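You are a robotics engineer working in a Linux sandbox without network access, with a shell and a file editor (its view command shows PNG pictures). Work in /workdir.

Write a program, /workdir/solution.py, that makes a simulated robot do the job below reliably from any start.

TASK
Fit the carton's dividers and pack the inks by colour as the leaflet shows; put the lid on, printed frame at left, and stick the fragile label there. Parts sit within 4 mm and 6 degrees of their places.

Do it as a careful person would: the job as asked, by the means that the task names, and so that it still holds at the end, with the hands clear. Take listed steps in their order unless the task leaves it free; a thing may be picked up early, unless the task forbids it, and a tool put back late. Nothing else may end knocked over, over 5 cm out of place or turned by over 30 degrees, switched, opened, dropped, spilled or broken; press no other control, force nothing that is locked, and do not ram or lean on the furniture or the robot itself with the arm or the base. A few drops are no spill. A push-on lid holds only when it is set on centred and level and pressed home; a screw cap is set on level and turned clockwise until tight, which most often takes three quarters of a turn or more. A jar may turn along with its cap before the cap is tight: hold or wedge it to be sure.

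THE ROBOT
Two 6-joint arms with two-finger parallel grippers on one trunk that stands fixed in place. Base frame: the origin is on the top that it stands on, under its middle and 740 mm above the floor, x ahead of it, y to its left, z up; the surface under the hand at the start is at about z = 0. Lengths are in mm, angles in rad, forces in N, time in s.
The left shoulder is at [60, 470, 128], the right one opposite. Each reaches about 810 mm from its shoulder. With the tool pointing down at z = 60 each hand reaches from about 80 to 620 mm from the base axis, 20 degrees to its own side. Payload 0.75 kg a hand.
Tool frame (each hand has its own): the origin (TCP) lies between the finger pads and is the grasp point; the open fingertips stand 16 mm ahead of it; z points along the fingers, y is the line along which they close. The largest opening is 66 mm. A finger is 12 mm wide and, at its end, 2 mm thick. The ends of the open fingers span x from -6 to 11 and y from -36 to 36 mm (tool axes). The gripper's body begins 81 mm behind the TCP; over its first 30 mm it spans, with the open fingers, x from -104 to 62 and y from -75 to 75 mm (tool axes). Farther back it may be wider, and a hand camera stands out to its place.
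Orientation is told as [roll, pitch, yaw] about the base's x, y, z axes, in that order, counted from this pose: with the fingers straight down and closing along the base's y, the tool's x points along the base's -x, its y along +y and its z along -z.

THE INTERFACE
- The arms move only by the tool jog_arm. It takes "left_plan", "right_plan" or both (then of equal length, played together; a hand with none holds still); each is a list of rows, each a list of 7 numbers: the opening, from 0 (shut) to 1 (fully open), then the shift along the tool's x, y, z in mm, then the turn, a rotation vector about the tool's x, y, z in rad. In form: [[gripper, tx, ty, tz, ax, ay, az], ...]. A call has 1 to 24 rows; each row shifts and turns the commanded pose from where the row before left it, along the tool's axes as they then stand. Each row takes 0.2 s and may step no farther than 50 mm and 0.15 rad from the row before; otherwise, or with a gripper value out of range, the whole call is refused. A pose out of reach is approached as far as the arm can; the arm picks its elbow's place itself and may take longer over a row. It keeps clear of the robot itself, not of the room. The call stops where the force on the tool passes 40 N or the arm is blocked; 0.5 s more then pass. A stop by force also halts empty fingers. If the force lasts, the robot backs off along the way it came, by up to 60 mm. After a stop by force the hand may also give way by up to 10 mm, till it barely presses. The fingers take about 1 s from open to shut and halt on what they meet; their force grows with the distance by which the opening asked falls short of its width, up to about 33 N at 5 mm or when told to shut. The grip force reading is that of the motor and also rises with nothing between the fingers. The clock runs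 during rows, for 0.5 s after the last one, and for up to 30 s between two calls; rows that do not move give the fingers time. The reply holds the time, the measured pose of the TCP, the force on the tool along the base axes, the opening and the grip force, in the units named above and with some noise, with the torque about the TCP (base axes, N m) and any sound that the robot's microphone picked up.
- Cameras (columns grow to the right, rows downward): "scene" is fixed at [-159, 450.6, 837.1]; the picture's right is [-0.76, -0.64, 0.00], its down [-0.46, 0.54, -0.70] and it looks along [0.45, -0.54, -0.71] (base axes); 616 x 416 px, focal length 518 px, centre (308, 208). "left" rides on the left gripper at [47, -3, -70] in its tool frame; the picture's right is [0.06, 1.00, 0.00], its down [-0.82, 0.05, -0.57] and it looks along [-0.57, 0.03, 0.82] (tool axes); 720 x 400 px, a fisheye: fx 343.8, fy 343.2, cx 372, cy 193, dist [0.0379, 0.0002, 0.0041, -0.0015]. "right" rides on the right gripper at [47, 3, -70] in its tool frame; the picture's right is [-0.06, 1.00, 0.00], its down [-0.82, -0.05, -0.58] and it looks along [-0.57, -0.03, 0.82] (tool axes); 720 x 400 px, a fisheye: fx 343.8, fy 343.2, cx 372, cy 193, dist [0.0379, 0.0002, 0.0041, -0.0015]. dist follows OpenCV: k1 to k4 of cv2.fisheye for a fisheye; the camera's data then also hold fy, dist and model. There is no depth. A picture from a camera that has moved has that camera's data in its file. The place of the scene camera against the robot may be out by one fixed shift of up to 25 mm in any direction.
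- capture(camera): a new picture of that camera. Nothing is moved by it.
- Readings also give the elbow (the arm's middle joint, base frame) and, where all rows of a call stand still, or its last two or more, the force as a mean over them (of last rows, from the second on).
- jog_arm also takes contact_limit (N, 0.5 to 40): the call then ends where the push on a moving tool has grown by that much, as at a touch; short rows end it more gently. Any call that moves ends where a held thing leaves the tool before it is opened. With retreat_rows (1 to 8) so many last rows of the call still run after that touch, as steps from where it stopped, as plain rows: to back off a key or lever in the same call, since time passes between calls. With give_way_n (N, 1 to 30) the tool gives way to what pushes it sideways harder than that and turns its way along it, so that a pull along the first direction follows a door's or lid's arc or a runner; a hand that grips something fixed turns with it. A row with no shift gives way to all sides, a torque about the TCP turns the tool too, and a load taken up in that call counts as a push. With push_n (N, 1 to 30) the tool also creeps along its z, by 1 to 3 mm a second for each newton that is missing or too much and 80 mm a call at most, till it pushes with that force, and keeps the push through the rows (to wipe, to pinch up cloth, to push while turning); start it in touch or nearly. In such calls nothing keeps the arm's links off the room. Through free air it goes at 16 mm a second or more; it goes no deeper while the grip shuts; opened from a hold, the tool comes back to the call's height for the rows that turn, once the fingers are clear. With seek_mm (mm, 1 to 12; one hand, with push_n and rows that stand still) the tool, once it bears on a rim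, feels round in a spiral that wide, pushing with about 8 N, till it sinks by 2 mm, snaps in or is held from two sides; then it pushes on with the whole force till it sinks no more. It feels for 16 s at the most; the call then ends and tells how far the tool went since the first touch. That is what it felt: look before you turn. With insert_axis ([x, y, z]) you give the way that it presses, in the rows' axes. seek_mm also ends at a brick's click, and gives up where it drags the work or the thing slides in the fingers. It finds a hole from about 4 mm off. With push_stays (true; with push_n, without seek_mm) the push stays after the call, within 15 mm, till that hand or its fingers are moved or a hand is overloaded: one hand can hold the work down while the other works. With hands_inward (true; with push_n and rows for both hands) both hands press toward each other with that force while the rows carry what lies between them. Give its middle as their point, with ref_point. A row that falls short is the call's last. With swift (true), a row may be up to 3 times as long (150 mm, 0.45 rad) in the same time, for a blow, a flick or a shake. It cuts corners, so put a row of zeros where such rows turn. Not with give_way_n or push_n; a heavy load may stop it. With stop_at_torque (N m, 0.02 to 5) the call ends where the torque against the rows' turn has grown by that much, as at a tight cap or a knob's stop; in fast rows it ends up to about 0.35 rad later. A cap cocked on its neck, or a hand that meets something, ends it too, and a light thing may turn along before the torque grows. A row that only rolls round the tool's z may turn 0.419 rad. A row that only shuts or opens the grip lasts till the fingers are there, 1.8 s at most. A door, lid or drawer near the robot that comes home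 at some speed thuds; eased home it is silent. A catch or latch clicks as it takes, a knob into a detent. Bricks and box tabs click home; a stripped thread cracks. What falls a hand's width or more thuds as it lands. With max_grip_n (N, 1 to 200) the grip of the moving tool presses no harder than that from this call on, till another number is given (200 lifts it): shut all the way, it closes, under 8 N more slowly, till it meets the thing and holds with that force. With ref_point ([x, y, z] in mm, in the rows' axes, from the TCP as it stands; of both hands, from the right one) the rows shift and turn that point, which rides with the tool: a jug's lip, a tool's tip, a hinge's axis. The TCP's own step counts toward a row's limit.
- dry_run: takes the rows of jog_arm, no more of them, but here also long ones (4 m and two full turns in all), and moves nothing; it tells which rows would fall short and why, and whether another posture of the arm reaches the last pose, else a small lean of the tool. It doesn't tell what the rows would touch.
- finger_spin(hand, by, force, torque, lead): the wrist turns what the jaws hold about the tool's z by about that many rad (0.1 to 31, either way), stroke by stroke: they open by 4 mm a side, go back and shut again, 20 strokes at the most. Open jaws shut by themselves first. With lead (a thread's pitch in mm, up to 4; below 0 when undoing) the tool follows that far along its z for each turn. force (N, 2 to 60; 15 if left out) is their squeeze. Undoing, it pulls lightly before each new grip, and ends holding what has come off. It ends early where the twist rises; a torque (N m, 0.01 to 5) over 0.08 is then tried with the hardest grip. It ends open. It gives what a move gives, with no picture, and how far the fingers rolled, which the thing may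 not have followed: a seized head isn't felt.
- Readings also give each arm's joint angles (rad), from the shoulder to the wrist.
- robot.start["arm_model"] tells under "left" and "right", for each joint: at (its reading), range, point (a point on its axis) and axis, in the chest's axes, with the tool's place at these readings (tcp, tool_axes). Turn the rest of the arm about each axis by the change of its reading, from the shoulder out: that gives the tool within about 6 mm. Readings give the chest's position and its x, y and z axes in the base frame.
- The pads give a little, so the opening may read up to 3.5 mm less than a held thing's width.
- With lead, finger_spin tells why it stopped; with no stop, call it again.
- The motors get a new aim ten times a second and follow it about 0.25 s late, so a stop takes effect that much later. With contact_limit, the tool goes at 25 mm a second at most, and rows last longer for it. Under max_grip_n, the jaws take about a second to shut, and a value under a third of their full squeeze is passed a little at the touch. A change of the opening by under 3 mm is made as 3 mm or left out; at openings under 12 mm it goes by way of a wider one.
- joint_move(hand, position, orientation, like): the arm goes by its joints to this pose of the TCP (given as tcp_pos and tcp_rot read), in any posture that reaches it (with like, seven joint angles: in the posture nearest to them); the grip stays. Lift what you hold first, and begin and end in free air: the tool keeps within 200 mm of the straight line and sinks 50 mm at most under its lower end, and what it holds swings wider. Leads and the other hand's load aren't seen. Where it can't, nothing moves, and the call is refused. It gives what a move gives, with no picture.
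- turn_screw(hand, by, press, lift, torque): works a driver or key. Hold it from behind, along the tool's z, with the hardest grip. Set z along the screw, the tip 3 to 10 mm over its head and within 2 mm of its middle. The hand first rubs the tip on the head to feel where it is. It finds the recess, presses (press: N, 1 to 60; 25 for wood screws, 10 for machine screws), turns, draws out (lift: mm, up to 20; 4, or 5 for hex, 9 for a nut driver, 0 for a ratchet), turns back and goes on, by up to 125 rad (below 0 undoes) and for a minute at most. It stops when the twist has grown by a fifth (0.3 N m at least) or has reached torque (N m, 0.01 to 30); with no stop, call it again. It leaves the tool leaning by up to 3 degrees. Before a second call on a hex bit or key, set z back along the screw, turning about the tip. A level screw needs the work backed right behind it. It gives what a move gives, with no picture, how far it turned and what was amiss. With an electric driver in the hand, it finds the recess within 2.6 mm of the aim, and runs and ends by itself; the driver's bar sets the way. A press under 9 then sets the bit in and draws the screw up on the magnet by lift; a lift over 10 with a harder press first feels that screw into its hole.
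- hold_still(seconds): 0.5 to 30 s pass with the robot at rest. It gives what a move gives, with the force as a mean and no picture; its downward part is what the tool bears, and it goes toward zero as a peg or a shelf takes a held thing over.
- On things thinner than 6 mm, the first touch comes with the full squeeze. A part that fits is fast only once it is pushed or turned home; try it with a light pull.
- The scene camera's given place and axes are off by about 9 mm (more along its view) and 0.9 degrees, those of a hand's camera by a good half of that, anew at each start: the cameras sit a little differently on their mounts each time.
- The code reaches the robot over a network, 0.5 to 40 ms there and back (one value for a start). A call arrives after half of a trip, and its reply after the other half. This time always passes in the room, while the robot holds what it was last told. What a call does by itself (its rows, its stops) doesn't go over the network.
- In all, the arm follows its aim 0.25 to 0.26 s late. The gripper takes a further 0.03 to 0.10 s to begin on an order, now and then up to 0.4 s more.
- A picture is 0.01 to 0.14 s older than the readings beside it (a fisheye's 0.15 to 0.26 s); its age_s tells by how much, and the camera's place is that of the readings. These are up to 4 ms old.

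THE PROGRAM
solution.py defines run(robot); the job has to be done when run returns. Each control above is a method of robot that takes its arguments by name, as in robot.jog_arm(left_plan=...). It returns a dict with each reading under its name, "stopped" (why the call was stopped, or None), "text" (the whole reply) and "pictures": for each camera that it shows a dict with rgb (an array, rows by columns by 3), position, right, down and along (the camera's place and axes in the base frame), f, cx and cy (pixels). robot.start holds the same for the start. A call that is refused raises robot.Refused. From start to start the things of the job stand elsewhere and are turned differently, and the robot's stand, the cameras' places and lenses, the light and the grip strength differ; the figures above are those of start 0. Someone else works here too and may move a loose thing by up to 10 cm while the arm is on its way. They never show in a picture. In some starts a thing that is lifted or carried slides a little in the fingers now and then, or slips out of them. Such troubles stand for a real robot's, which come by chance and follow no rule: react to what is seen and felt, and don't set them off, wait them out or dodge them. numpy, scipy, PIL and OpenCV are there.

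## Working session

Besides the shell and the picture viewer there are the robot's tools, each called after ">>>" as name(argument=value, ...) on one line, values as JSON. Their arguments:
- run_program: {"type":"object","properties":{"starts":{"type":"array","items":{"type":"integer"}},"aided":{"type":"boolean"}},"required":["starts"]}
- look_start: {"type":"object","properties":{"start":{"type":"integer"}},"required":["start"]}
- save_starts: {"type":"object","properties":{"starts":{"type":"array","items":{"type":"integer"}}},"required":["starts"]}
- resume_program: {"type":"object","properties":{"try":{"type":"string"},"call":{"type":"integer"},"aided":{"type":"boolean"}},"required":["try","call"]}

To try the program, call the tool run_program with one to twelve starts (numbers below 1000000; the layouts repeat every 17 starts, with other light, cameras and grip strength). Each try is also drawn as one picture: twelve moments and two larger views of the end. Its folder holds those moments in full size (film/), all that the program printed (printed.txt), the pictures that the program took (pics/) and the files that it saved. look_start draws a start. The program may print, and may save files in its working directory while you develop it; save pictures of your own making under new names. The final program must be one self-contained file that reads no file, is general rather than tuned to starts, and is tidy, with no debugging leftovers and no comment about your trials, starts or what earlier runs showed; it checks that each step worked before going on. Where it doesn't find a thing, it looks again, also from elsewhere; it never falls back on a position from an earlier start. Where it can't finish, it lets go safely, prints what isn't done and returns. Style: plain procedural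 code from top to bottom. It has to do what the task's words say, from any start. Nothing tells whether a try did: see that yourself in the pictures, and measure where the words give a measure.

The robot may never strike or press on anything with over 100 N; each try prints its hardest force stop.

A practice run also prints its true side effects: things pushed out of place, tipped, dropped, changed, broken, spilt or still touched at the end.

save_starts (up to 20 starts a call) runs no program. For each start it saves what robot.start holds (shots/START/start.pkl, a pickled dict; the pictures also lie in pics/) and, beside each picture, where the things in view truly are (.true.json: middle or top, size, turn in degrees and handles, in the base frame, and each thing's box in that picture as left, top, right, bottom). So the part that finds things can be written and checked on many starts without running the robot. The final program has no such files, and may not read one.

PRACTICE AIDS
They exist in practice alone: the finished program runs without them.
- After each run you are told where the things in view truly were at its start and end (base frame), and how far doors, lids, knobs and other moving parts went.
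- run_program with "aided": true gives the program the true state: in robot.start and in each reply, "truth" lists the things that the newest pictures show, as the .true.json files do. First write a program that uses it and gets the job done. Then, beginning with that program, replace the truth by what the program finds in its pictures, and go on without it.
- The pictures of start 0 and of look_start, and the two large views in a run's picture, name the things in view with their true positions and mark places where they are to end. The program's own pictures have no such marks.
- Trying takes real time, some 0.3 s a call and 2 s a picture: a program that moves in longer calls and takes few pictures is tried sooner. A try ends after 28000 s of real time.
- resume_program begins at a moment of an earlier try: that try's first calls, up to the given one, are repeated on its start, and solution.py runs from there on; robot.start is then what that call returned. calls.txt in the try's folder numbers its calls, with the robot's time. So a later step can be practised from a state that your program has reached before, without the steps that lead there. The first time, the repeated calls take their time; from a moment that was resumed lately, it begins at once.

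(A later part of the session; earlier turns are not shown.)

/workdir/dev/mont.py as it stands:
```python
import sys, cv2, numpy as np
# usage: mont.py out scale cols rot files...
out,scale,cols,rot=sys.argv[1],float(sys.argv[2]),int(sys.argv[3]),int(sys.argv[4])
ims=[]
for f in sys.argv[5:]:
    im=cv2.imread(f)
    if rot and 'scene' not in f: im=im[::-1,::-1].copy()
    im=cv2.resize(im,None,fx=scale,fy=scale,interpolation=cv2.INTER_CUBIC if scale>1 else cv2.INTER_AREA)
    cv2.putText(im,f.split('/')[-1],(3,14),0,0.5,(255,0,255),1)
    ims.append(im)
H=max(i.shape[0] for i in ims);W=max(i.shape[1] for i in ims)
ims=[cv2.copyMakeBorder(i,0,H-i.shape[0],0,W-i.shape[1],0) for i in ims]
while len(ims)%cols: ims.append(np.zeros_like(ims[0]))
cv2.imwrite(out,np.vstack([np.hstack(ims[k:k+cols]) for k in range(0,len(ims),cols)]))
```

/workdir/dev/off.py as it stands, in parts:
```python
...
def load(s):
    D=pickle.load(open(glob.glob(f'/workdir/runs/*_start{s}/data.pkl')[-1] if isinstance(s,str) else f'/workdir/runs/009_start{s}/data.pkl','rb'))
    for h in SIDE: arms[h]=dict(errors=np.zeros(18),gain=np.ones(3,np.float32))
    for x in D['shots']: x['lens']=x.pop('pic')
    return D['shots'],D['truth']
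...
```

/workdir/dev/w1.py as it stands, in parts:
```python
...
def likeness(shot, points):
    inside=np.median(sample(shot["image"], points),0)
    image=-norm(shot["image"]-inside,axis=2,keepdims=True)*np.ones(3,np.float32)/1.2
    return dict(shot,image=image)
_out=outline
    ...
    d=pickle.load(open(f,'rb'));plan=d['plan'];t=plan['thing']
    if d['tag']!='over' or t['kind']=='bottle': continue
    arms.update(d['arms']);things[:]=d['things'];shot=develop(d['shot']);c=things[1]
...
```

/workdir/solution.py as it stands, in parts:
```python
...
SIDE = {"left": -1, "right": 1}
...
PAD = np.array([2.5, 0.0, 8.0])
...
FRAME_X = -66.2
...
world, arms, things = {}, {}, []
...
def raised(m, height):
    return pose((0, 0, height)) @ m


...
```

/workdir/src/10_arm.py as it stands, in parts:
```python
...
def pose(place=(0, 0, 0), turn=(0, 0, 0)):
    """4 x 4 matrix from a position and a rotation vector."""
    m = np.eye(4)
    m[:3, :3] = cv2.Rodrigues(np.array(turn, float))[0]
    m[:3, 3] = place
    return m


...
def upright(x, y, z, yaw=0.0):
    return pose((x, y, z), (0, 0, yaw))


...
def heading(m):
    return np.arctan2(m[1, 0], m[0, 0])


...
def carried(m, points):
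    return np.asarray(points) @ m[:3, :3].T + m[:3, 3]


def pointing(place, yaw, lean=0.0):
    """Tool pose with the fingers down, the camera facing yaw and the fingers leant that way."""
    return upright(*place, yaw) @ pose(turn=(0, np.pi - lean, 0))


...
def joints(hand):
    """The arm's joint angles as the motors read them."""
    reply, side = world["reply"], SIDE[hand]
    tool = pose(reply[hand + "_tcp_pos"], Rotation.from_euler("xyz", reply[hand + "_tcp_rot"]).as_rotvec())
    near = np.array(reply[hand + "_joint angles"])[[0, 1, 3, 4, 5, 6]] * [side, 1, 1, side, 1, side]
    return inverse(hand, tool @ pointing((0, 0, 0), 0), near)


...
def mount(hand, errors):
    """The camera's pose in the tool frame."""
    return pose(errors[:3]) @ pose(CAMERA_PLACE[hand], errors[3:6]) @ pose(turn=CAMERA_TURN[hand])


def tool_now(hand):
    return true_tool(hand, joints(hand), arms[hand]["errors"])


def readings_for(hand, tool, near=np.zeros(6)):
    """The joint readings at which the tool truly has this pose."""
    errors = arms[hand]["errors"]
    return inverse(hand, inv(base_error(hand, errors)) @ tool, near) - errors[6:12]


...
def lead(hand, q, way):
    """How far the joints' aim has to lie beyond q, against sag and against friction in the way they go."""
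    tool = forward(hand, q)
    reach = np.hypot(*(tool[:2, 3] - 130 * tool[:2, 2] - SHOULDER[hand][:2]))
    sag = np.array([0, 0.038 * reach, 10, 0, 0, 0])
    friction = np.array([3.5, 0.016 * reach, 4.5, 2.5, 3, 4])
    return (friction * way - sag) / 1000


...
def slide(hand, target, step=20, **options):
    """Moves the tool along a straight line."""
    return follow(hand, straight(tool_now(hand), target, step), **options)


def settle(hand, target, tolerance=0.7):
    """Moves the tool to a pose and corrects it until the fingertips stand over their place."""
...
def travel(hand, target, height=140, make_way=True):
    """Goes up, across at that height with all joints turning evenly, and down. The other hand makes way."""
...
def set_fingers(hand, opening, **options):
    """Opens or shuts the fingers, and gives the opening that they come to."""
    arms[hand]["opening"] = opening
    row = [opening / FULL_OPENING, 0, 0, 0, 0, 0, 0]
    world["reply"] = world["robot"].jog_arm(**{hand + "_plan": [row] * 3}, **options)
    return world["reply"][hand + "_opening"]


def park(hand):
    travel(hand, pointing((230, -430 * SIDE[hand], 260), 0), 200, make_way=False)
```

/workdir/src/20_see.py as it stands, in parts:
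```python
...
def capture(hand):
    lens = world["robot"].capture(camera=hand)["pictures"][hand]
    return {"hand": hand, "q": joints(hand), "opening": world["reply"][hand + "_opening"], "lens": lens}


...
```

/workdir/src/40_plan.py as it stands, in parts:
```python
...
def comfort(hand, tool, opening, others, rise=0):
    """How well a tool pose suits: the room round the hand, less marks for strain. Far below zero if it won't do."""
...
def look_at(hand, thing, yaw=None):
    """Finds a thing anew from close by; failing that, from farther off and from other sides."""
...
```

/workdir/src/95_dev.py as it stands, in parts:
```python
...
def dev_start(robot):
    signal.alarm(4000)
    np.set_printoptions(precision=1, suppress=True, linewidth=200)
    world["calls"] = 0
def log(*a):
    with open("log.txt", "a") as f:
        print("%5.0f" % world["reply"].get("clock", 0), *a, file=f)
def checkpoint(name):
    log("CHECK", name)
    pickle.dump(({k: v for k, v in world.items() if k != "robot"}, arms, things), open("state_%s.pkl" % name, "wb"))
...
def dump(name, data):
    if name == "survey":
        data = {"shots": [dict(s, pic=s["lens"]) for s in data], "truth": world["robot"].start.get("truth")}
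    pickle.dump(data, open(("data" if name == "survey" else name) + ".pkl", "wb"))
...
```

View /workdir/view/a.png

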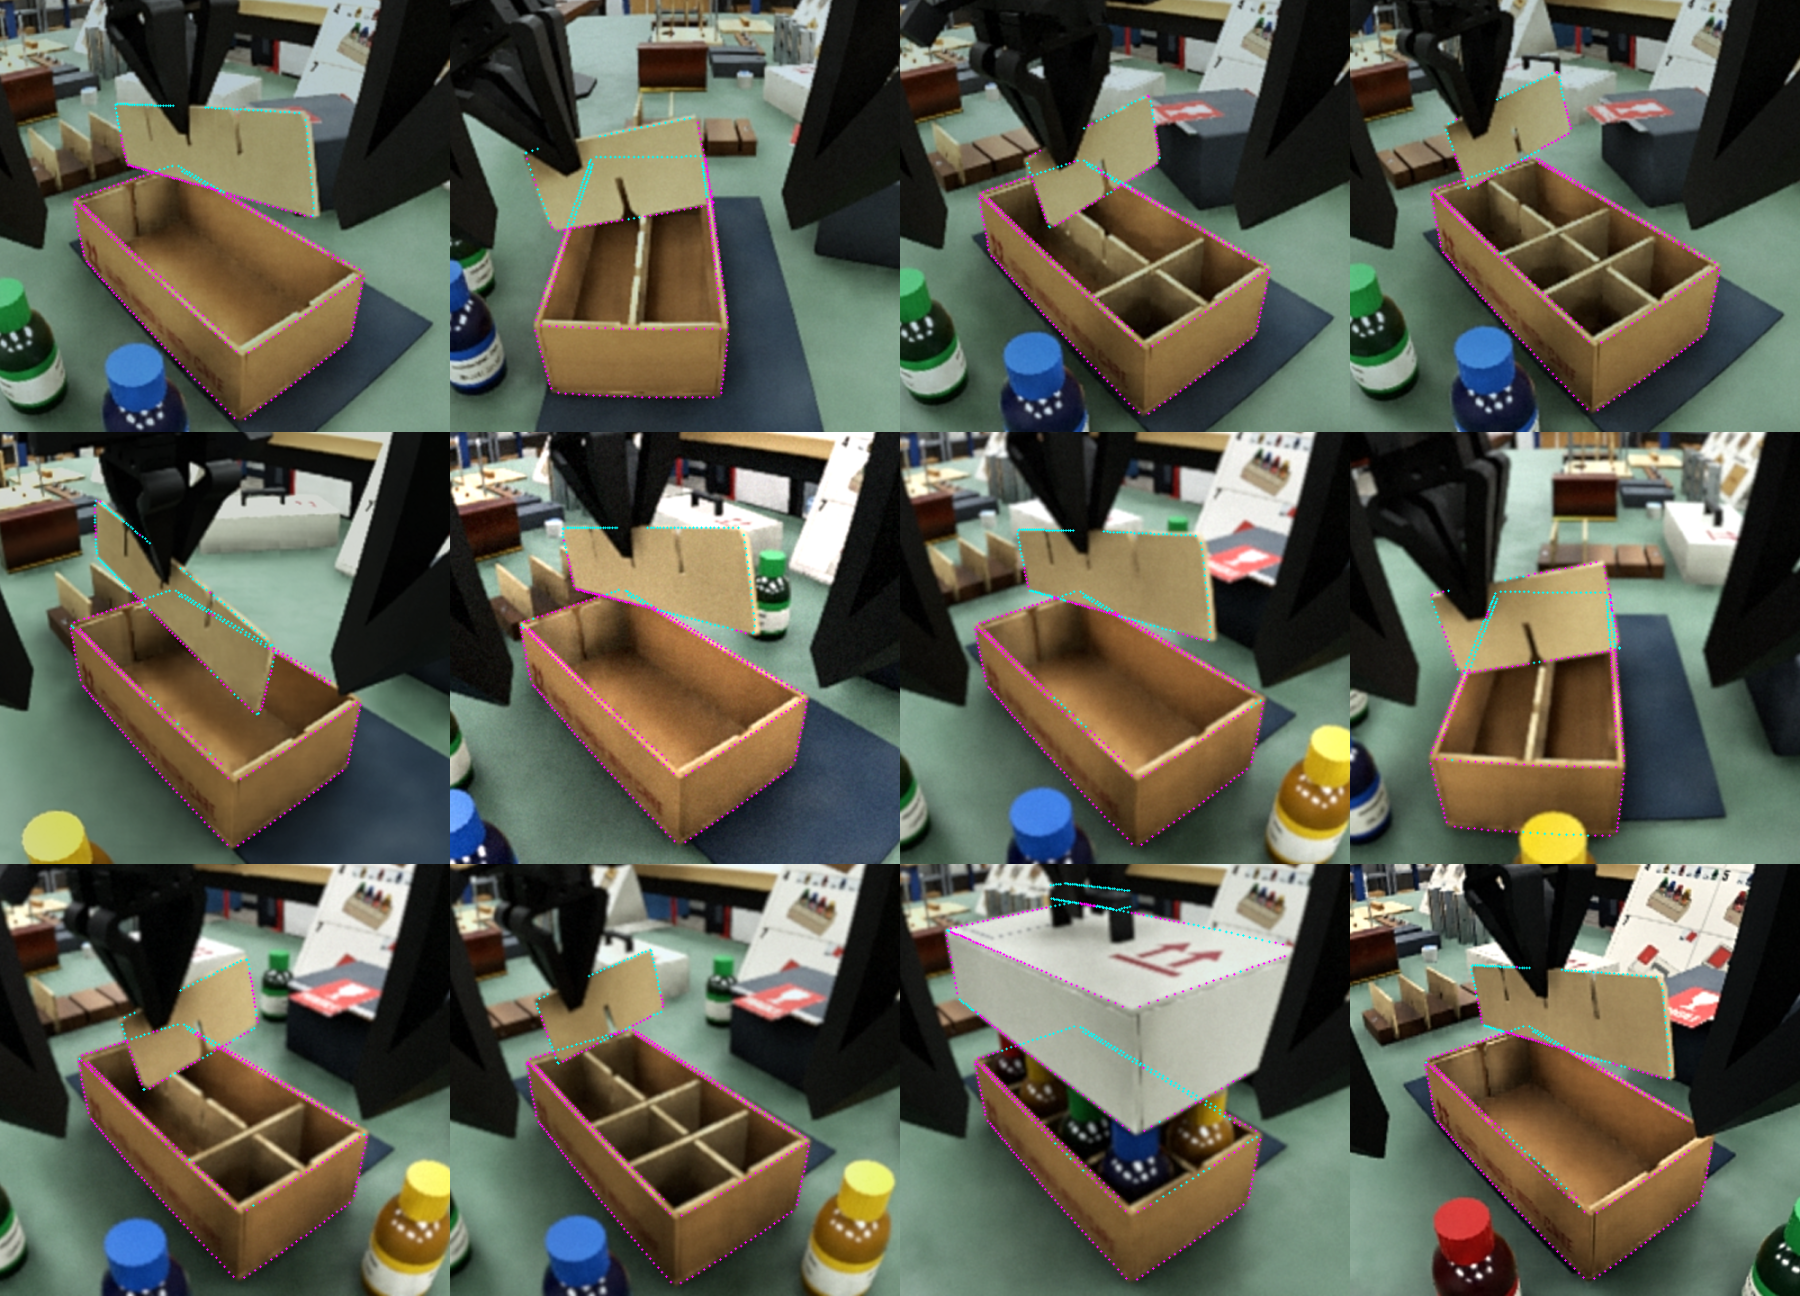

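```bash
cd /workdir; python3 - <<'E'
s=open('dev/w1.py').read()
s=s.replace("""    image=-norm(shot["image"]-inside,axis=2,keepdims=True)*np.ones(3,np.float32)/1.2
""","""    change=shot["image"]-inside
    brighter=np.maximum(change@inside,0)[...,None]*inside/(inside@inside)
    image=-norm(change-float(sys.argv[1])*brighter,axis=2,keepdims=True)*np.ones(3,np.float32)*float(sys.argv[2])
""").replace("or t['kind']=='bottle'","or t['kind'] in('bottle','lid')")
open('dev/w1.py','w').write(s)
E
for a in "1 1" "0.9 2"; do echo $a; timeout 300 python3 dev/w1.py $a | cut -c1-22,49-; done
```

```text
1 1
start1/watch01 long  ct 0.91 [-0.1 -0.1  0.5] [-0.7 -1.9  1.1] [-1.  -0.4  0.8]
start1/watch03 short ct 0.70 [ 0.1 -0.3  0.1] [-0.9  0.1  1.5] [-0.5 -0.1 -0.2]
start1/watch05 short ct 0.80 [-0.1  0.4  0. ] [ 0.4 -0.2  0.2] [-0.4 -0.1 -0.5]
start1/watch07 short ct 0.75 [-0.1 -0.7  0.1] [1.3 1.  1.3] [-0.4  1.1 -1.3]
start2/watch01 long  cfit 0.90 [ 0.2 -0.7  0.1] [ 0.1  1.3 -0.4] [ 0.2  0.9 -1.3]
start3/watch01 long  ct 0.83 [-0.1 -0.   0.4] [-0.4 -2.5  0.3] [-0.7  0.2 -0.1]
start4/watch01 long  ct 0.85 [0.1 0.3 0.4] [-0.7 -1.2 -2.4] [-0.4  1.   0.1]
start4/watch03 short cfit 0.86 [-0.1 -0.2 -0. ] [ 0.2 -0.5  1.7] [ 0.1 -0.  -1.7]
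start4/watch05 short ct 0.79 [ 0.2 -0.1 -0.2] [-0.   0.2  1. ] [-0.4  0.4  0.2]
start4/watch07 short cfit 0.75 [ 0.1  0.2 -0.1] [-1.4  0.5 -0.1] [ 0.3  0.5 -0.2]
start6/watch01 long  ct 0.87 [0.  0.4 0.5] [-0.  -2.8 -0.1] [-0.5  0.2 -0.7]
start6/watch03 short ct 0.89 [0.  0.1 0.2] [-0.1 -0.8  0.9] [ 0.5 -0.2 -0.7]
start6/watch05 short ct 0.80 [-0.1 -0.1 -0. ] [-1.   0.3  0. ] [-1.3  0.2 -0.5]
start6/watch07 short ct 0.80 [ 0.   0.5 -0.1] [-0.1 -0.1  0.9] [-0.9  0.2 -1. ]
0.9 2
start1/watch01 long  ct 0.91 [-0.1 -0.1  0.5] [-0.7 -1.9  1.1] [-1.  -0.4  0.8]
start1/watch03 short ct 0.72 [-0.  -0.4  0.1] [-0.9  0.1  1.5] [ 0.   0.4 -1. ]
start1/watch05 short ct 0.79 [-0.1  0.4  0. ] [ 0.4 -0.2  0.2] [-0.4 -0.1 -0.5]
start1/watch07 short ct 0.62 [ 0.2 -3.1 -0.1] [1.3 1.  1.3] [-0.5  1.4  0. ]
start2/watch01 long  cfit 0.81 [-0.5 -1.4  0.6] [ 0.1  1.3 -0.4] [0.1 0.5 0.4]
start3/watch01 long  ct 0.85 [-0.1 -0.   0.4] [-0.4 -2.5  0.3] [-0.7  0.2 -0. ]
start4/watch01 long  ct 0.88 [0.1 0.3 0.5] [-0.7 -1.2 -2.4] [-0.5  1.   0.1]
start4/watch03 short cfit 0.89 [-0.1 -0.2 -0. ] [ 0.2 -0.5  1.7] [ 0.1 -0.  -1.7]
start4/watch05 short ct 0.79 [ 0.2 -0.1 -0.2] [-0.   0.2  1. ] [-0.4  0.4  0.1]
start4/watch07 short cfit 0.75 [ 0.1  0.2 -0.1] [-1.4  0.5 -0.1] [ 0.3  0.5 -0.1]
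start6/watch01 long  ct 0.89 [-0.   0.4  0.5] [-0.  -2.8 -0.1] [-0.5  0.2 -0.7]
start6/watch03 short ct 0.88 [0.  0.1 0.2] [-0.1 -0.8  0.9] [ 0.5 -0.2 -0.7]
start6/watch05 short ct 0.79 [-0.1 -0.1 -0. ] [-1.   0.3  0. ] [-1.3  0.2 -0.5]
start6/watch07 short ct 0.81 [ 0.1  0.5 -0.1] [-0.1 -0.1  0.9] [-0.9  0.2 -0.9]
```

```bash
cd /workdir
ls runs/011_start4/pics | grep png | head -30 | tr '\n' ' '; tail -12 runs/011_start4/calls.txt; P=runs/011_start4/pics; python3 dev/mont.py view/a.png 1.25 2 1 $P/024_left.png $P/021_left.png $P/015_left.png $P/000_scene.png
```

```text
000_left.png 000_right.png 000_scene.png 005_left.png 007_left.png 010_left.png 012_left.png 015_left.png 019_left.png 021_left.png 024_left.png 028_right.png 030_right.png 033_right.png 035_right.png 038_right.png 040_right.png 043_right.png 047_right.png 049_right.png 052_right.png 054_right.png 057_right.png 061_right.png 072_scene.png 078_right.png 079_scene.png 083_left.png 085_left.png 095_right.png 400 605.5 s jog_arm
401 606.6 s jog_arm
402 608.3 s jog_arm
403 608.3 s capture
404 610.0 s jog_arm
405 610.0 s capture
406 613.8 s jog_arm
407 613.8 s capture
408 618.5 s jog_arm
409 618.5 s capture
410 622.8 s jog_arm
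411 622.8 s capture
```

View /workdir/view/a.png

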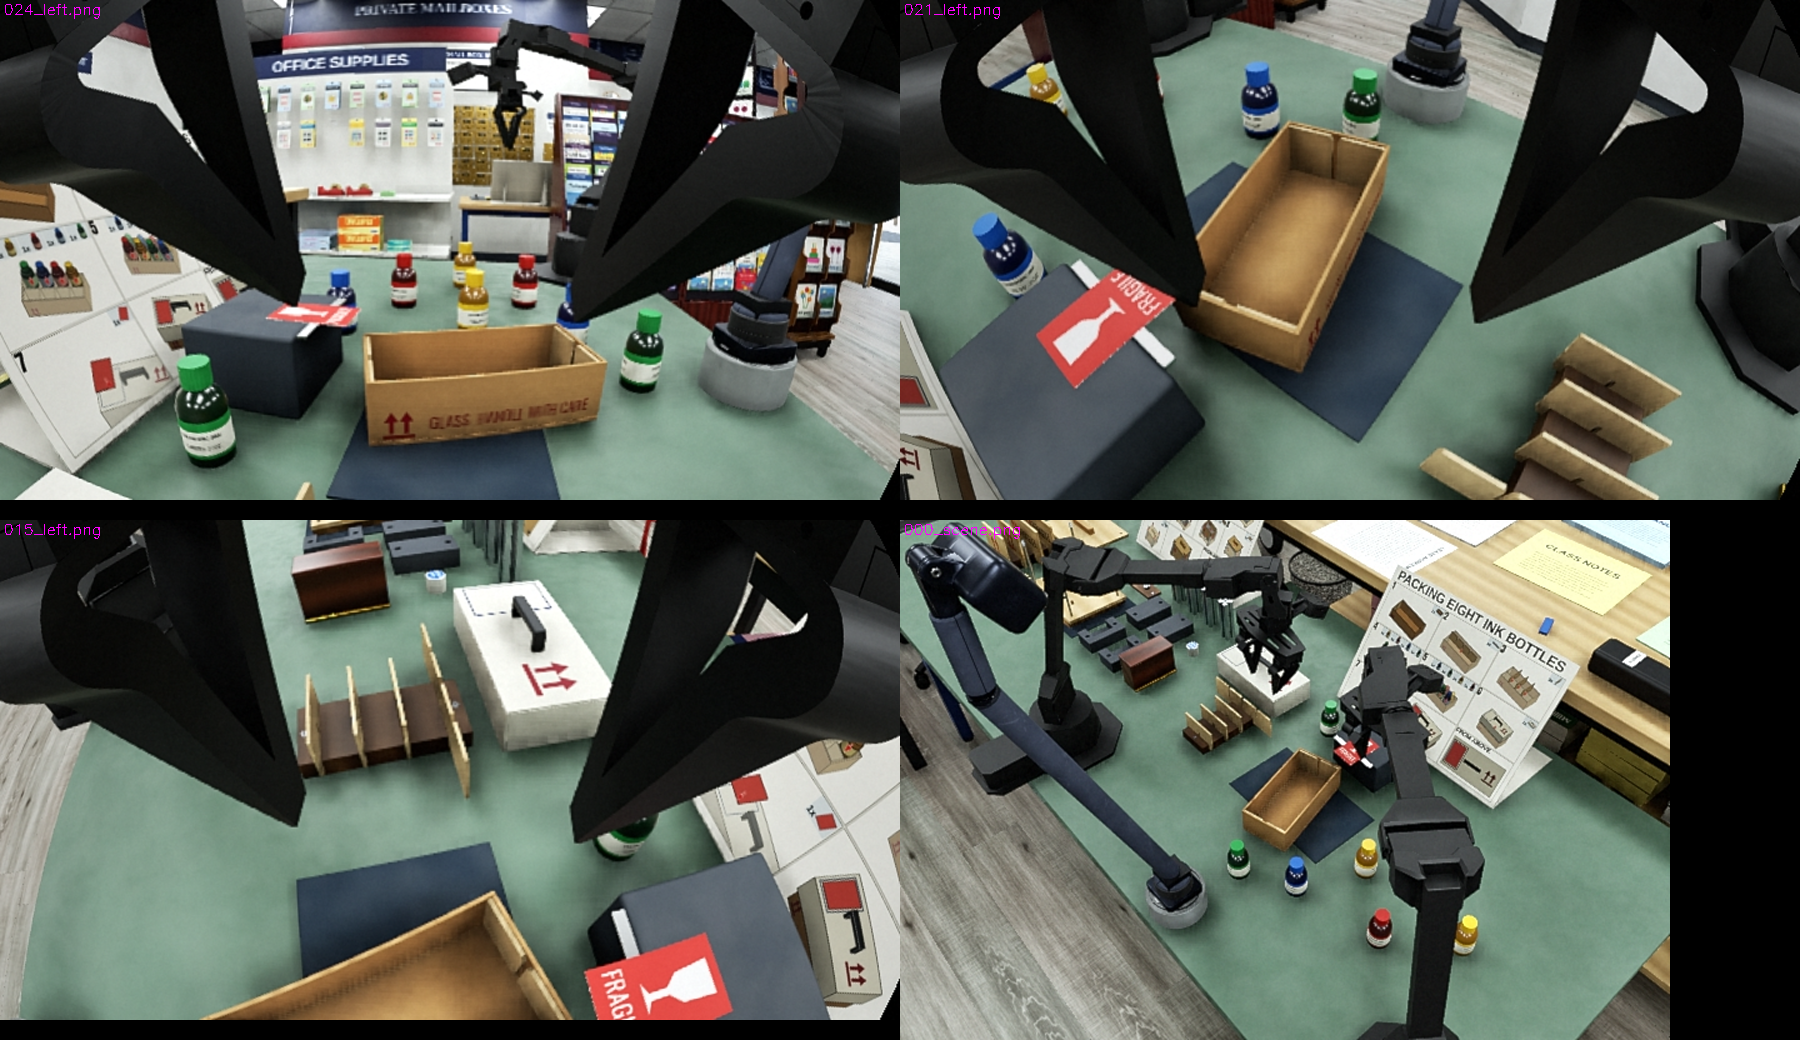

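```bash
cd /workdir; sed -i 's/friction = np.array(\[3.5, 0.016 \* reach, 4.5, 2.5, 3, 4\])/friction = np.array([4.5, 0.025 * reach, 8, 3, 3, 4])/' src/10_arm.py
cat > dev/x1.py <<'E'

def side_grip(point, yaw, pitch, roll):
    return pointing(point, yaw, np.pi / 2 - pitch) @ pose(turn=(0, 0, roll * np.pi / 2)) @ pose(-PAD)
def snap(tag, h="right"):
    r = world["robot"].capture(camera=h)
    cv2.imwrite("x_%02d_%s.png" % (world["calls"], tag), np.asarray(r["pictures"][h]["rgb"])[::-1, ::-1, ::-1]); world["calls"] += 1
    T = (r.get("truth") or []) + (world["robot"].capture(camera="scene").get("truth") or [])
    U = [t for t in T if t["name"] == "fragile label"]
    R = world["reply"]
    log(tag, U and {k: U[0][k] for k in ("centre", "size", "yaw", "tilt", "foot_top_z")}, "pad", carried(tool_now("left"), PAD), R["left_opening"], R["left_wrist_force"])
def post(hand, point, yaw, lean, d):
    seen = carried(mount(hand, arms[hand]["errors"]), d * np.array([0, -0.1, 1]))
    travel(hand, pointing(point, yaw, lean) @ pose(-seen), 160, make_way=False)
def begin(robot):
    dev_start(robot)
    w, a, t = pickle.load(open("/workdir/runs/011_start4/state_bottles.pkl", "rb"))
    world.update(w); arms.update(a); things[:] = t
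    world.update(robot=robot, reply=robot.start, calls=0)
    for hand in SIDE:
        arms[hand].update(way=np.zeros(6), aim=joints(hand), opening=robot.start[hand + "_opening"])
    world["lid"]["pose"] = world["carton"]["pose"] @ upright(0, 0, 33.5)
def run(robot):
    begin(robot)
    lid, label = world["lid"], world["label"]
    park("right")
    look_at("left", label, -np.pi / 2)
    L = label["pose"]; log("label", L[:3, 3], np.degrees(heading(L)))
    g = side_grip((-15, -28, 0), 0, 0.15, 1)
    log("q", readings_for("left", L @ g), "x axis", (L @ g)[:3, 0], readings_for("left", L @ side_grip((-15, -28, 0), 0, 0.15, -1)))
    if (L @ g)[0, 0] > 0: g = side_grip((-15, -28, 0), 0, 0.15, -1)
    arms["left"]["opening"] = 20
    travel("left", L @ pose((-40, 0, 3)) @ g, 190)
    post("right", carried(L, (0, -10, 0)), 1.0, 0.6, 200)
    settle("left", L @ pose((-25, 0, 0)) @ g); snap("before"); snap("own", "left")
    settle("left", L @ g); snap("at")
    set_fingers("left", 0, max_grip_n=25); snap("shut")
    slide("left", L @ pose((0, 0, 8)) @ g, 4); snap("up8")
    slide("left", L @ pose((0, -10, 25)) @ g, 6); snap("up25")
    slide("left", L @ pose((0, -20, 60)) @ g, 10); snap("up60"); snap("own", "left")
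    checkpoint("picked"); pickle.dump(g, open("g.pkl", "wb"))
E
cat src/[0-4]*.py src/95_dev.py dev/x1.py > solution.py
```

```text
(no output)
```

>>> resume_program(try="011_start4", call=410, aided=true)

```text
start 4: the program ran to its end; ended at 654 s after 29 calls; force stops 0; side effects: ink label feed is still touched; ink label is still touched; picture: runs/013_start4/film.png
truly, at the start (base frame, mm): shallow carton middle [284.0, 28.0, 31.0], turned -165.0 degrees; long divider middle [372.0, 285.0, 29.0], turned -90.0 degrees; short divider middle [334.0, 285.0, 29.0], turned -90.0 degrees; short divider middle [296.0, 285.0, 29.0], turned -90.0 degrees; short divider middle [258.0, 285.0, 29.0], turned -90.0 degrees; red ink bottle middle [388.0, -250.0, 39.0], turned -117.0 degrees; yellow ink bottle middle [287.0, -162.0, 39.0], turned 123.0 degrees; green ink bottle middle [119.0, -17.0, 39.0], turned -29.0 degrees; blue ink bottle middle [450.0, -134.0, 39.0], turned 81.0 degrees; green ink bottle middle [477.0, 132.0, 39.0], turned -70.0 degrees; blue ink bottle middle [171.0, -109.0, 39.0], turned -1.0 degrees; red ink bottle middle [207.0, -271.0, 39.0], turned -163.0 degrees; yellow ink bottle middle [300.0, -368.0, 39.0], turned -92.0 degrees; carton lid middle [467.0, 335.0, 38.0], turned -91.0 degrees; fragile label middle [430.0, 12.0, 75.0], turned -92.0 degrees; label feeder middle [476.0, 10.0, 38.0], turned -92.0 degrees
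truly, at the end (base frame, mm): shallow carton middle [268.0, -17.0, 30.0], turned -91.0 degrees; carton lid middle [268.0, -17.0, 74.0], turned -91.0 degrees; fragile label middle [415.0, 18.0, 82.0], turned -92.0 degrees; label feeder middle [461.0, 20.0, 44.0], turned -92.0 degrees; leaflet middle [660.0, -11.0, 133.0], turned -90.0 degrees
```

```bash
cd /workdir; cat runs/013_start4/log.txt | cut -c1-260; python3 dev/mont.py view/a.png 0.9 3 0 runs/013_start4/x_*.png runs/013_start4/film/$(ls runs/013_start4/film | tail -1)
```

```text
  630 label [427.2   9.6  75.3] -92.30106519306203
  630 q [-0.6  0.6  1.8  1.3 -1.1  0.8] x axis [ 1. -0. -0.] [-0.6  0.6  1.8  1.3 -1.1 -2.3]
  646 before {'centre': [430.0, 12.0, 75.0], 'size': [46.0, 74.0, 0.0], 'yaw': -92.0, 'tilt': 0, 'foot_top_z': [75.0, 76.0]} pad [400.9  50.3  74.7] 19.6 [-3.0, 2.4, 1.0]
  646 own {'centre': [430.0, 12.0, 75.0], 'size': [46.0, 74.0, 0.0], 'yaw': -92.0, 'tilt': 0, 'foot_top_z': [75.0, 76.0]} pad [400.9  50.3  74.7] 19.6 [-3.0, 2.4, 1.0]
  647 at {'centre': [430.0, 12.0, 75.0], 'size': [46.0, 74.0, 0.0], 'yaw': -92.0, 'tilt': 0, 'foot_top_z': [75.0, 76.0]} pad [399.5  26.2  76.9] 19.6 [-3.2, 2.4, 1.2]
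  649 shut {'centre': [431.0, 12.0, 74.0], 'size': [46.0, 74.0, 0.0], 'yaw': -92.0, 'tilt': 0, 'foot_top_z': [69.0, 78.0]} pad [400.   26.6  72.1] 3.2 [-2.8, 4.9, 0.7]
  650 up8 {'centre': [431.0, 12.0, 74.0], 'size': [46.0, 74.0, 0.0], 'yaw': -92.0, 'tilt': 0, 'foot_top_z': [69.0, 78.0]} pad [399.9  26.4  72.1] 3.4 [3.5, -3.7, -10.2]
  652 up25 {'centre': [421.0, 15.0, 84.0], 'size': [46.0, 74.0, 0.0], 'yaw': -92.0, 'tilt': 7, 'foot_top_z': [80.0, 88.0]} pad [390.2  29.4  85.4] 1.2 [9.0, -7.2, -17.7]
  654       STOP left stopped in row 7 (left hand): the arm was blocked (hand on something outside); the commanded pose is now the measured one
  654 up60 {'centre': [415.0, 18.0, 82.0], 'size': [46.0, 74.0, 0.0], 'yaw': -92.0, 'tilt': 6, 'foot_top_z': [78.0, 86.0]} pad [384.5  32.5  82.8] 1.6 [-2.8, 4.4, -1.8]
  654 own {'centre': [415.0, 18.0, 82.0], 'size': [46.0, 74.0, 0.0], 'yaw': -92.0, 'tilt': 6, 'foot_top_z': [78.0, 86.0]} pad [384.5  32.5  82.8] 1.6 [-2.8, 4.4, -1.8]
  654 CHECK picked
```

View /workdir/view/a.png

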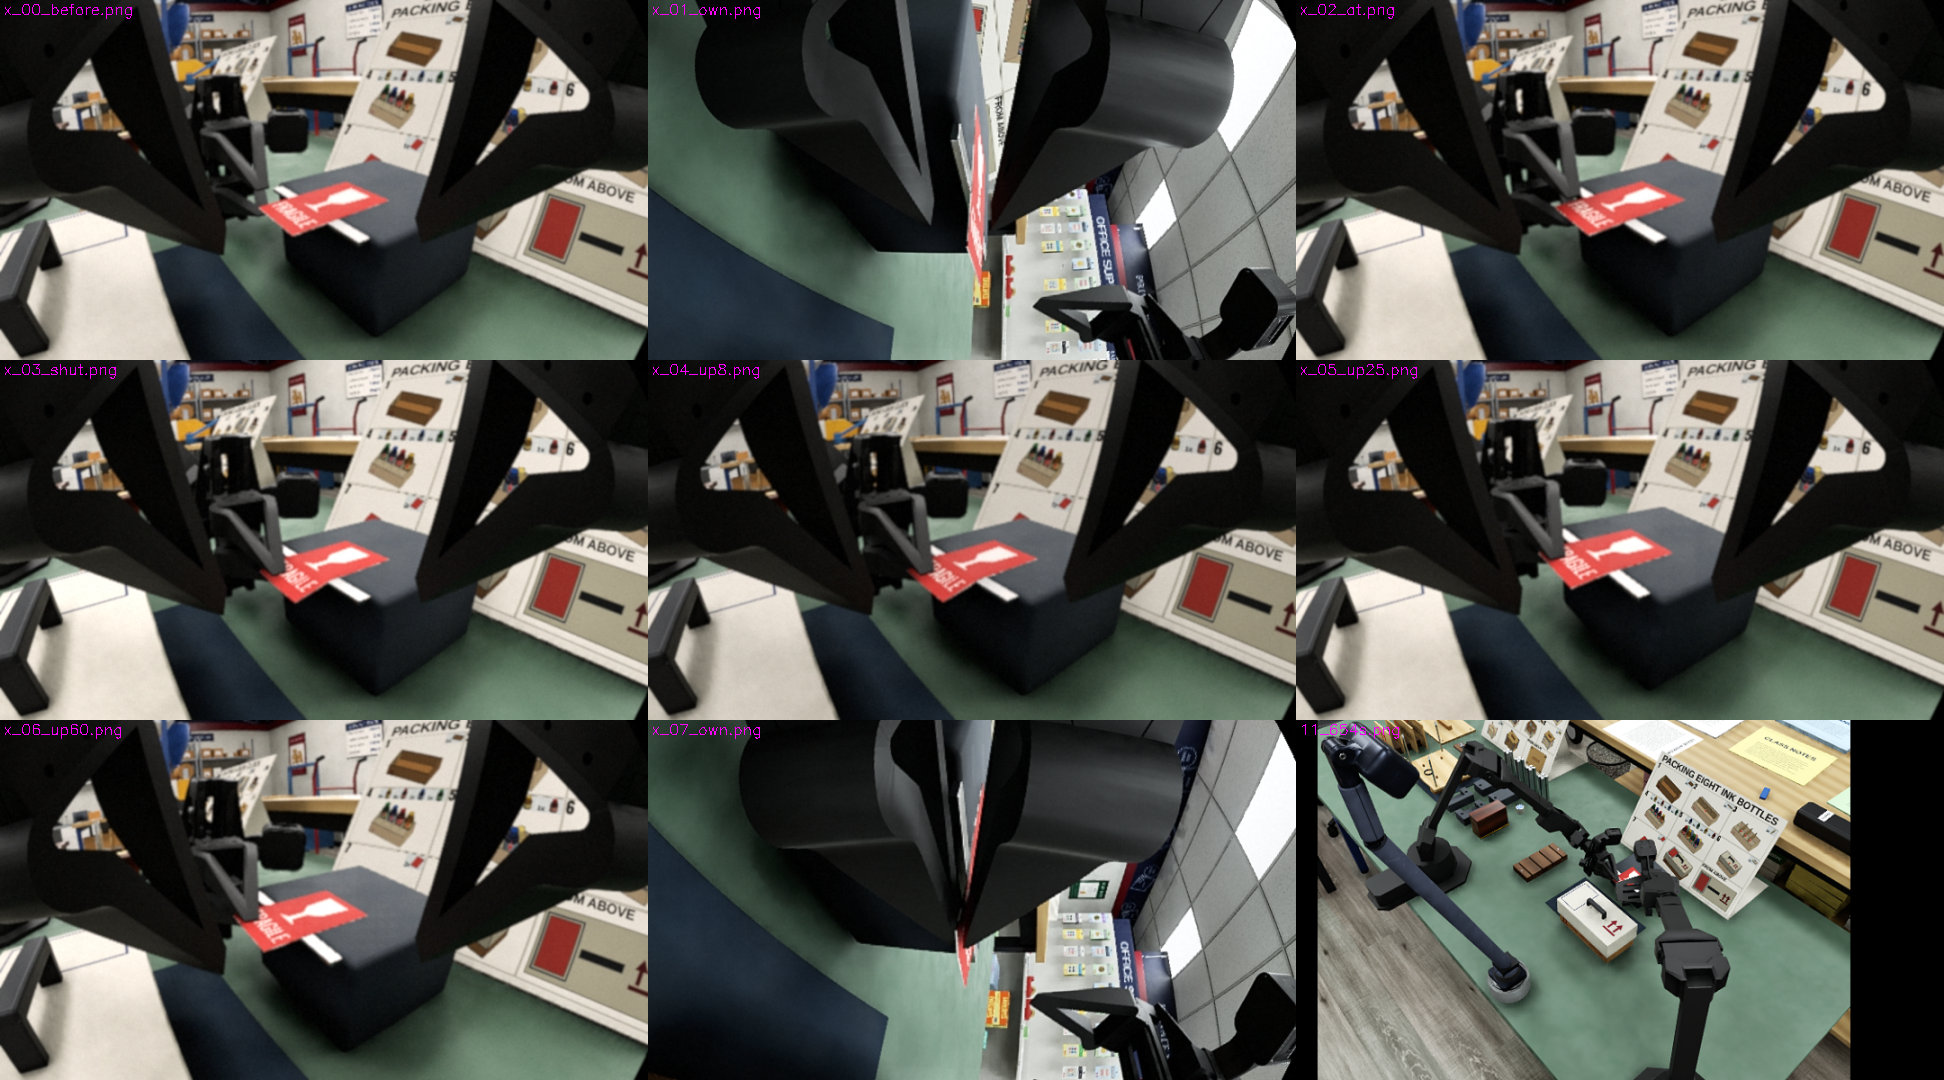

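```bash
cd /workdir
python3 - <<'E'
s=open('dev/x1.py').read()
a=s.index('    g = side_grip((-15');b=s.index('    arms["left"]["opening"] = 20')
s=s[:a]+'''    others = [t for t in things if t is not label and t["kind"] != "bottle"]
    c = [(comfort("left", L @ side_grip((-13, -27, 0), az, 0.17, r), 16, others), az, r) for az in (0.3, 0.45, 0.6) for r in (1, -1)]
    log(np.round(c, 2).tolist())
    g = side_grip((-13, -27, 0), max(c)[1], 0.17, max(c)[2])
'''+s[b:]
s=s.replace('L @ pose((-40, 0, 3)) @ g','L @ g @ pose((0, 0, -35))').replace('L @ pose((-25, 0, 0)) @ g); snap("before"); snap("own", "left")','L @ g @ pose((0, 0, -22)))').replace('= 20\n','= 16\n')
s=s.replace('''    slide("left", L @ pose((0, -20, 60)) @ g, 10); snap("up60"); snap("own", "left")''','''    slide("left", L @ pose((0, -10, 45)) @ g, 6); snap("up45")
    slide("left", L @ pose((0, -10, 75)) @ g, 10); snap("up75"); snap("own", "left")''')
open('dev/x1.py','w').write(s)
E
cat src/[0-4]*.py src/95_dev.py dev/x1.py > solution.py
```

```text
(no output)
```

>>> resume_program(try="011_start4", call=410, aided=true)

```text
start 4: the program ran to its end; ended at 653 s after 30 calls; force stops 0; side effects: ink label is still touched; picture: runs/014_start4/film.png
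truly, at the start (base frame, mm): shallow carton middle [284.0, 28.0, 31.0], turned -165.0 degrees; long divider middle [372.0, 285.0, 29.0], turned -90.0 degrees; short divider middle [334.0, 285.0, 29.0], turned -90.0 degrees; short divider middle [296.0, 285.0, 29.0], turned -90.0 degrees; short divider middle [258.0, 285.0, 29.0], turned -90.0 degrees; red ink bottle middle [388.0, -250.0, 39.0], turned -117.0 degrees; yellow ink bottle middle [287.0, -162.0, 39.0], turned 123.0 degrees; green ink bottle middle [119.0, -17.0, 39.0], turned -29.0 degrees; blue ink bottle middle [450.0, -134.0, 39.0], turned 81.0 degrees; green ink bottle middle [477.0, 132.0, 39.0], turned -70.0 degrees; blue ink bottle middle [171.0, -109.0, 39.0], turned -1.0 degrees; red ink bottle middle [207.0, -271.0, 39.0], turned -163.0 degrees; yellow ink bottle middle [300.0, -368.0, 39.0], turned -92.0 degrees; carton lid middle [467.0, 335.0, 38.0], turned -91.0 degrees; fragile label middle [430.0, 12.0, 75.0], turned -92.0 degrees; label feeder middle [476.0, 10.0, 38.0], turned -92.0 degrees
truly, at the end (base frame, mm): shallow carton middle [268.0, -17.0, 30.0], turned -91.0 degrees; carton lid middle [268.0, -17.0, 74.0], turned -91.0 degrees; fragile label middle [419.0, 13.0, 146.0], turned -92.0 degrees; label feeder middle [476.0, 10.0, 38.0], turned -92.0 degrees; leaflet middle [660.0, -11.0, 133.0], turned -90.0 degrees
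```

```bash
cd /workdir; R=$(ls -d runs/*_start4 | tail -1); cat $R/log.txt | cut -c1-260; python3 dev/mont.py view/a.png 0.9 3 0 $R/x_*.png $R/film/$(ls $R/film | tail -1); tail -1 $R/calls.txt
```

```text
  630 label [426.7   9.4  75.3] -92.47994416072409
  630 [[2.2, 0.3, 1.0], [-109.91, 0.3, -1.0], [-113.66, 0.45, 1.0], [-122.85, 0.45, -1.0], [-120.93, 0.6, 1.0], [-126.64, 0.6, -1.0]]
  646 at {'centre': [430.0, 12.0, 75.0], 'size': [46.0, 74.0, 0.0], 'yaw': -92.0, 'tilt': 0, 'foot_top_z': [75.0, 76.0]} pad [400.5  23.5  75.5] 15.6 [1.4, -0.2, 1.2]
  647 shut {'centre': [430.0, 11.0, 77.0], 'size': [46.0, 74.0, 0.0], 'yaw': -92.0, 'tilt': 0, 'foot_top_z': [75.0, 79.0]} pad [400.4  23.7  76.7] 0.4 [-2.9, 2.3, 3.8]
  648 up8 {'centre': [430.0, 12.0, 80.0], 'size': [46.0, 74.0, 0.0], 'yaw': -92.0, 'tilt': 9, 'foot_top_z': [75.0, 85.0]} pad [400.5  24.4  82.7] 0.2 [2.8, -2.3, -3.7]
  650 up25 {'centre': [421.0, 13.0, 95.0], 'size': [46.0, 74.0, 0.0], 'yaw': -92.0, 'tilt': 12, 'foot_top_z': [87.0, 103.0]} pad [391.5  24.5 100.4] 0.2 [3.2, -2.7, -2.7]
  651 up45 {'centre': [420.0, 14.0, 114.0], 'size': [46.0, 74.0, 0.0], 'yaw': -92.0, 'tilt': 12, 'foot_top_z': [106.0, 122.0]} pad [390.   25.  119.5] 0.2 [3.3, -2.3, -2.5]
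  653 up75 {'centre': [419.0, 13.0, 145.0], 'size': [46.0, 74.0, 0.0], 'yaw': -92.0, 'tilt': 12, 'foot_top_z': [138.0, 153.0]} pad [389.4  24.5 150.8] 0.2 [0.0, 0.8, -3.4]
  653 own {'centre': [419.0, 13.0, 146.0], 'size': [46.0, 74.0, 0.0], 'yaw': -92.0, 'tilt': 12, 'foot_top_z': [138.0, 153.0]} pad [389.4  24.5 150.8] 0.2 [0.0, 0.8, -3.4]
  653 CHECK picked
440 652.8 s capture
```

View /workdir/view/a.png

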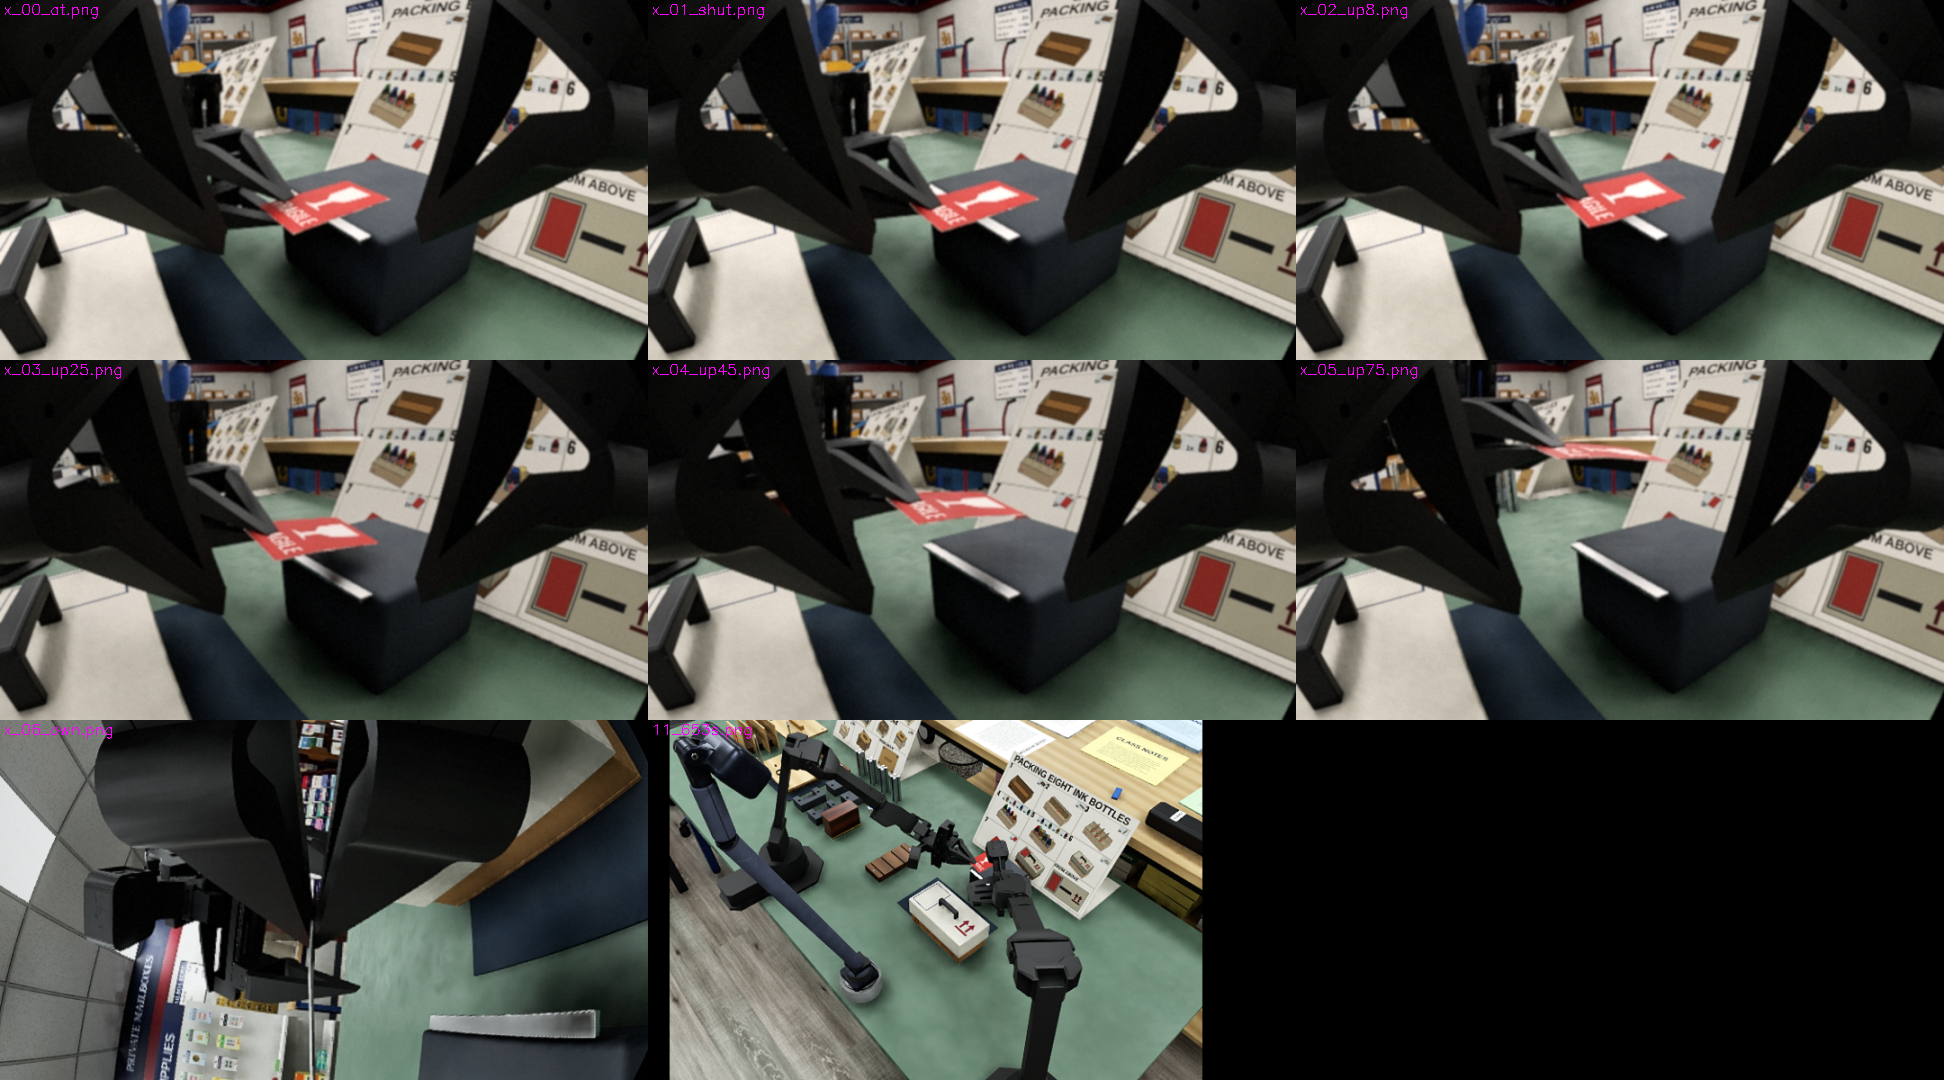

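```bash
cd /workdir
python3 - <<'E'
s=open('dev/x1.py').read()
s=s[:s.index('def run(robot)')].replace('011_start4/state_bottles','014_start4/state_picked')
s+='''def run(robot):
    begin(robot)
    arms["left"]["opening"] = 0
    lid, label = world["lid"], world["label"]
    G = lid["pose"] @ upright(FRAME_X, 0, 50.2); log("goal", G[:3, 3], np.degrees(heading(G)))
    g = side_grip((-13, -27, 0), 0.3, 0.38, 1)
    travel("left", raised(G, 35) @ g, 150)
    post("right", carried(G, (0, -10, 0)), 1.0, 0.45, 200)
    for h in (28, 18, 10, 3):
        settle("left", raised(G, h) @ g); snap("h%d" % h)
    set_fingers("left", 5); snap("open")
    slide("left", G @ upright(0, 0, 5) @ g @ pose((0, 0, -10)), 3); snap("back10")
    slide("left", G @ upright(0, 0, 0) @ g @ pose((0, 0, -35)), 5); snap("back35")
    slide("left", raised(tool_now("left"), 50)); snap("away")
    checkpoint("laid")
'''
open('dev/x2.py','w').write(s)
E
cat src/[0-4]*.py src/95_dev.py dev/x2.py > solution.py
```

```text
(no output)
```

>>> resume_program(try="014_start4", call=440, aided=true)

```text
start 4: the program ran to its end; ended at 674 s after 33 calls; force stops 0; side effects: ink label is still touched; picture: runs/015_start4/film.png
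truly, at the start (base frame, mm): shallow carton middle [284.0, 28.0, 31.0], turned -165.0 degrees; long divider middle [372.0, 285.0, 29.0], turned -90.0 degrees; short divider middle [334.0, 285.0, 29.0], turned -90.0 degrees; short divider middle [296.0, 285.0, 29.0], turned -90.0 degrees; short divider middle [258.0, 285.0, 29.0], turned -90.0 degrees; red ink bottle middle [388.0, -250.0, 39.0], turned -117.0 degrees; yellow ink bottle middle [287.0, -162.0, 39.0], turned 123.0 degrees; green ink bottle middle [119.0, -17.0, 39.0], turned -29.0 degrees; blue ink bottle middle [450.0, -134.0, 39.0], turned 81.0 degrees; green ink bottle middle [477.0, 132.0, 39.0], turned -70.0 degrees; blue ink bottle middle [171.0, -109.0, 39.0], turned -1.0 degrees; red ink bottle middle [207.0, -271.0, 39.0], turned -163.0 degrees; yellow ink bottle middle [300.0, -368.0, 39.0], turned -92.0 degrees; carton lid middle [467.0, 335.0, 38.0], turned -91.0 degrees; fragile label middle [430.0, 12.0, 75.0], turned -92.0 degrees; label feeder middle [476.0, 10.0, 38.0], turned -92.0 degrees
truly, at the end (base frame, mm): shallow carton middle [268.0, -17.0, 30.0], turned -91.0 degrees; carton lid middle [267.0, -8.0, 83.0], turned -91.0 degrees; fragile label middle [256.0, 90.0, 123.0], turned -93.0 degrees; label feeder middle [476.0, 10.0, 38.0], turned -92.0 degrees; desk clock middle [295.0, 522.0, 38.0], turned -180.0 degrees; leaflet middle [660.0, -11.0, 133.0], turned -90.0 degrees
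```

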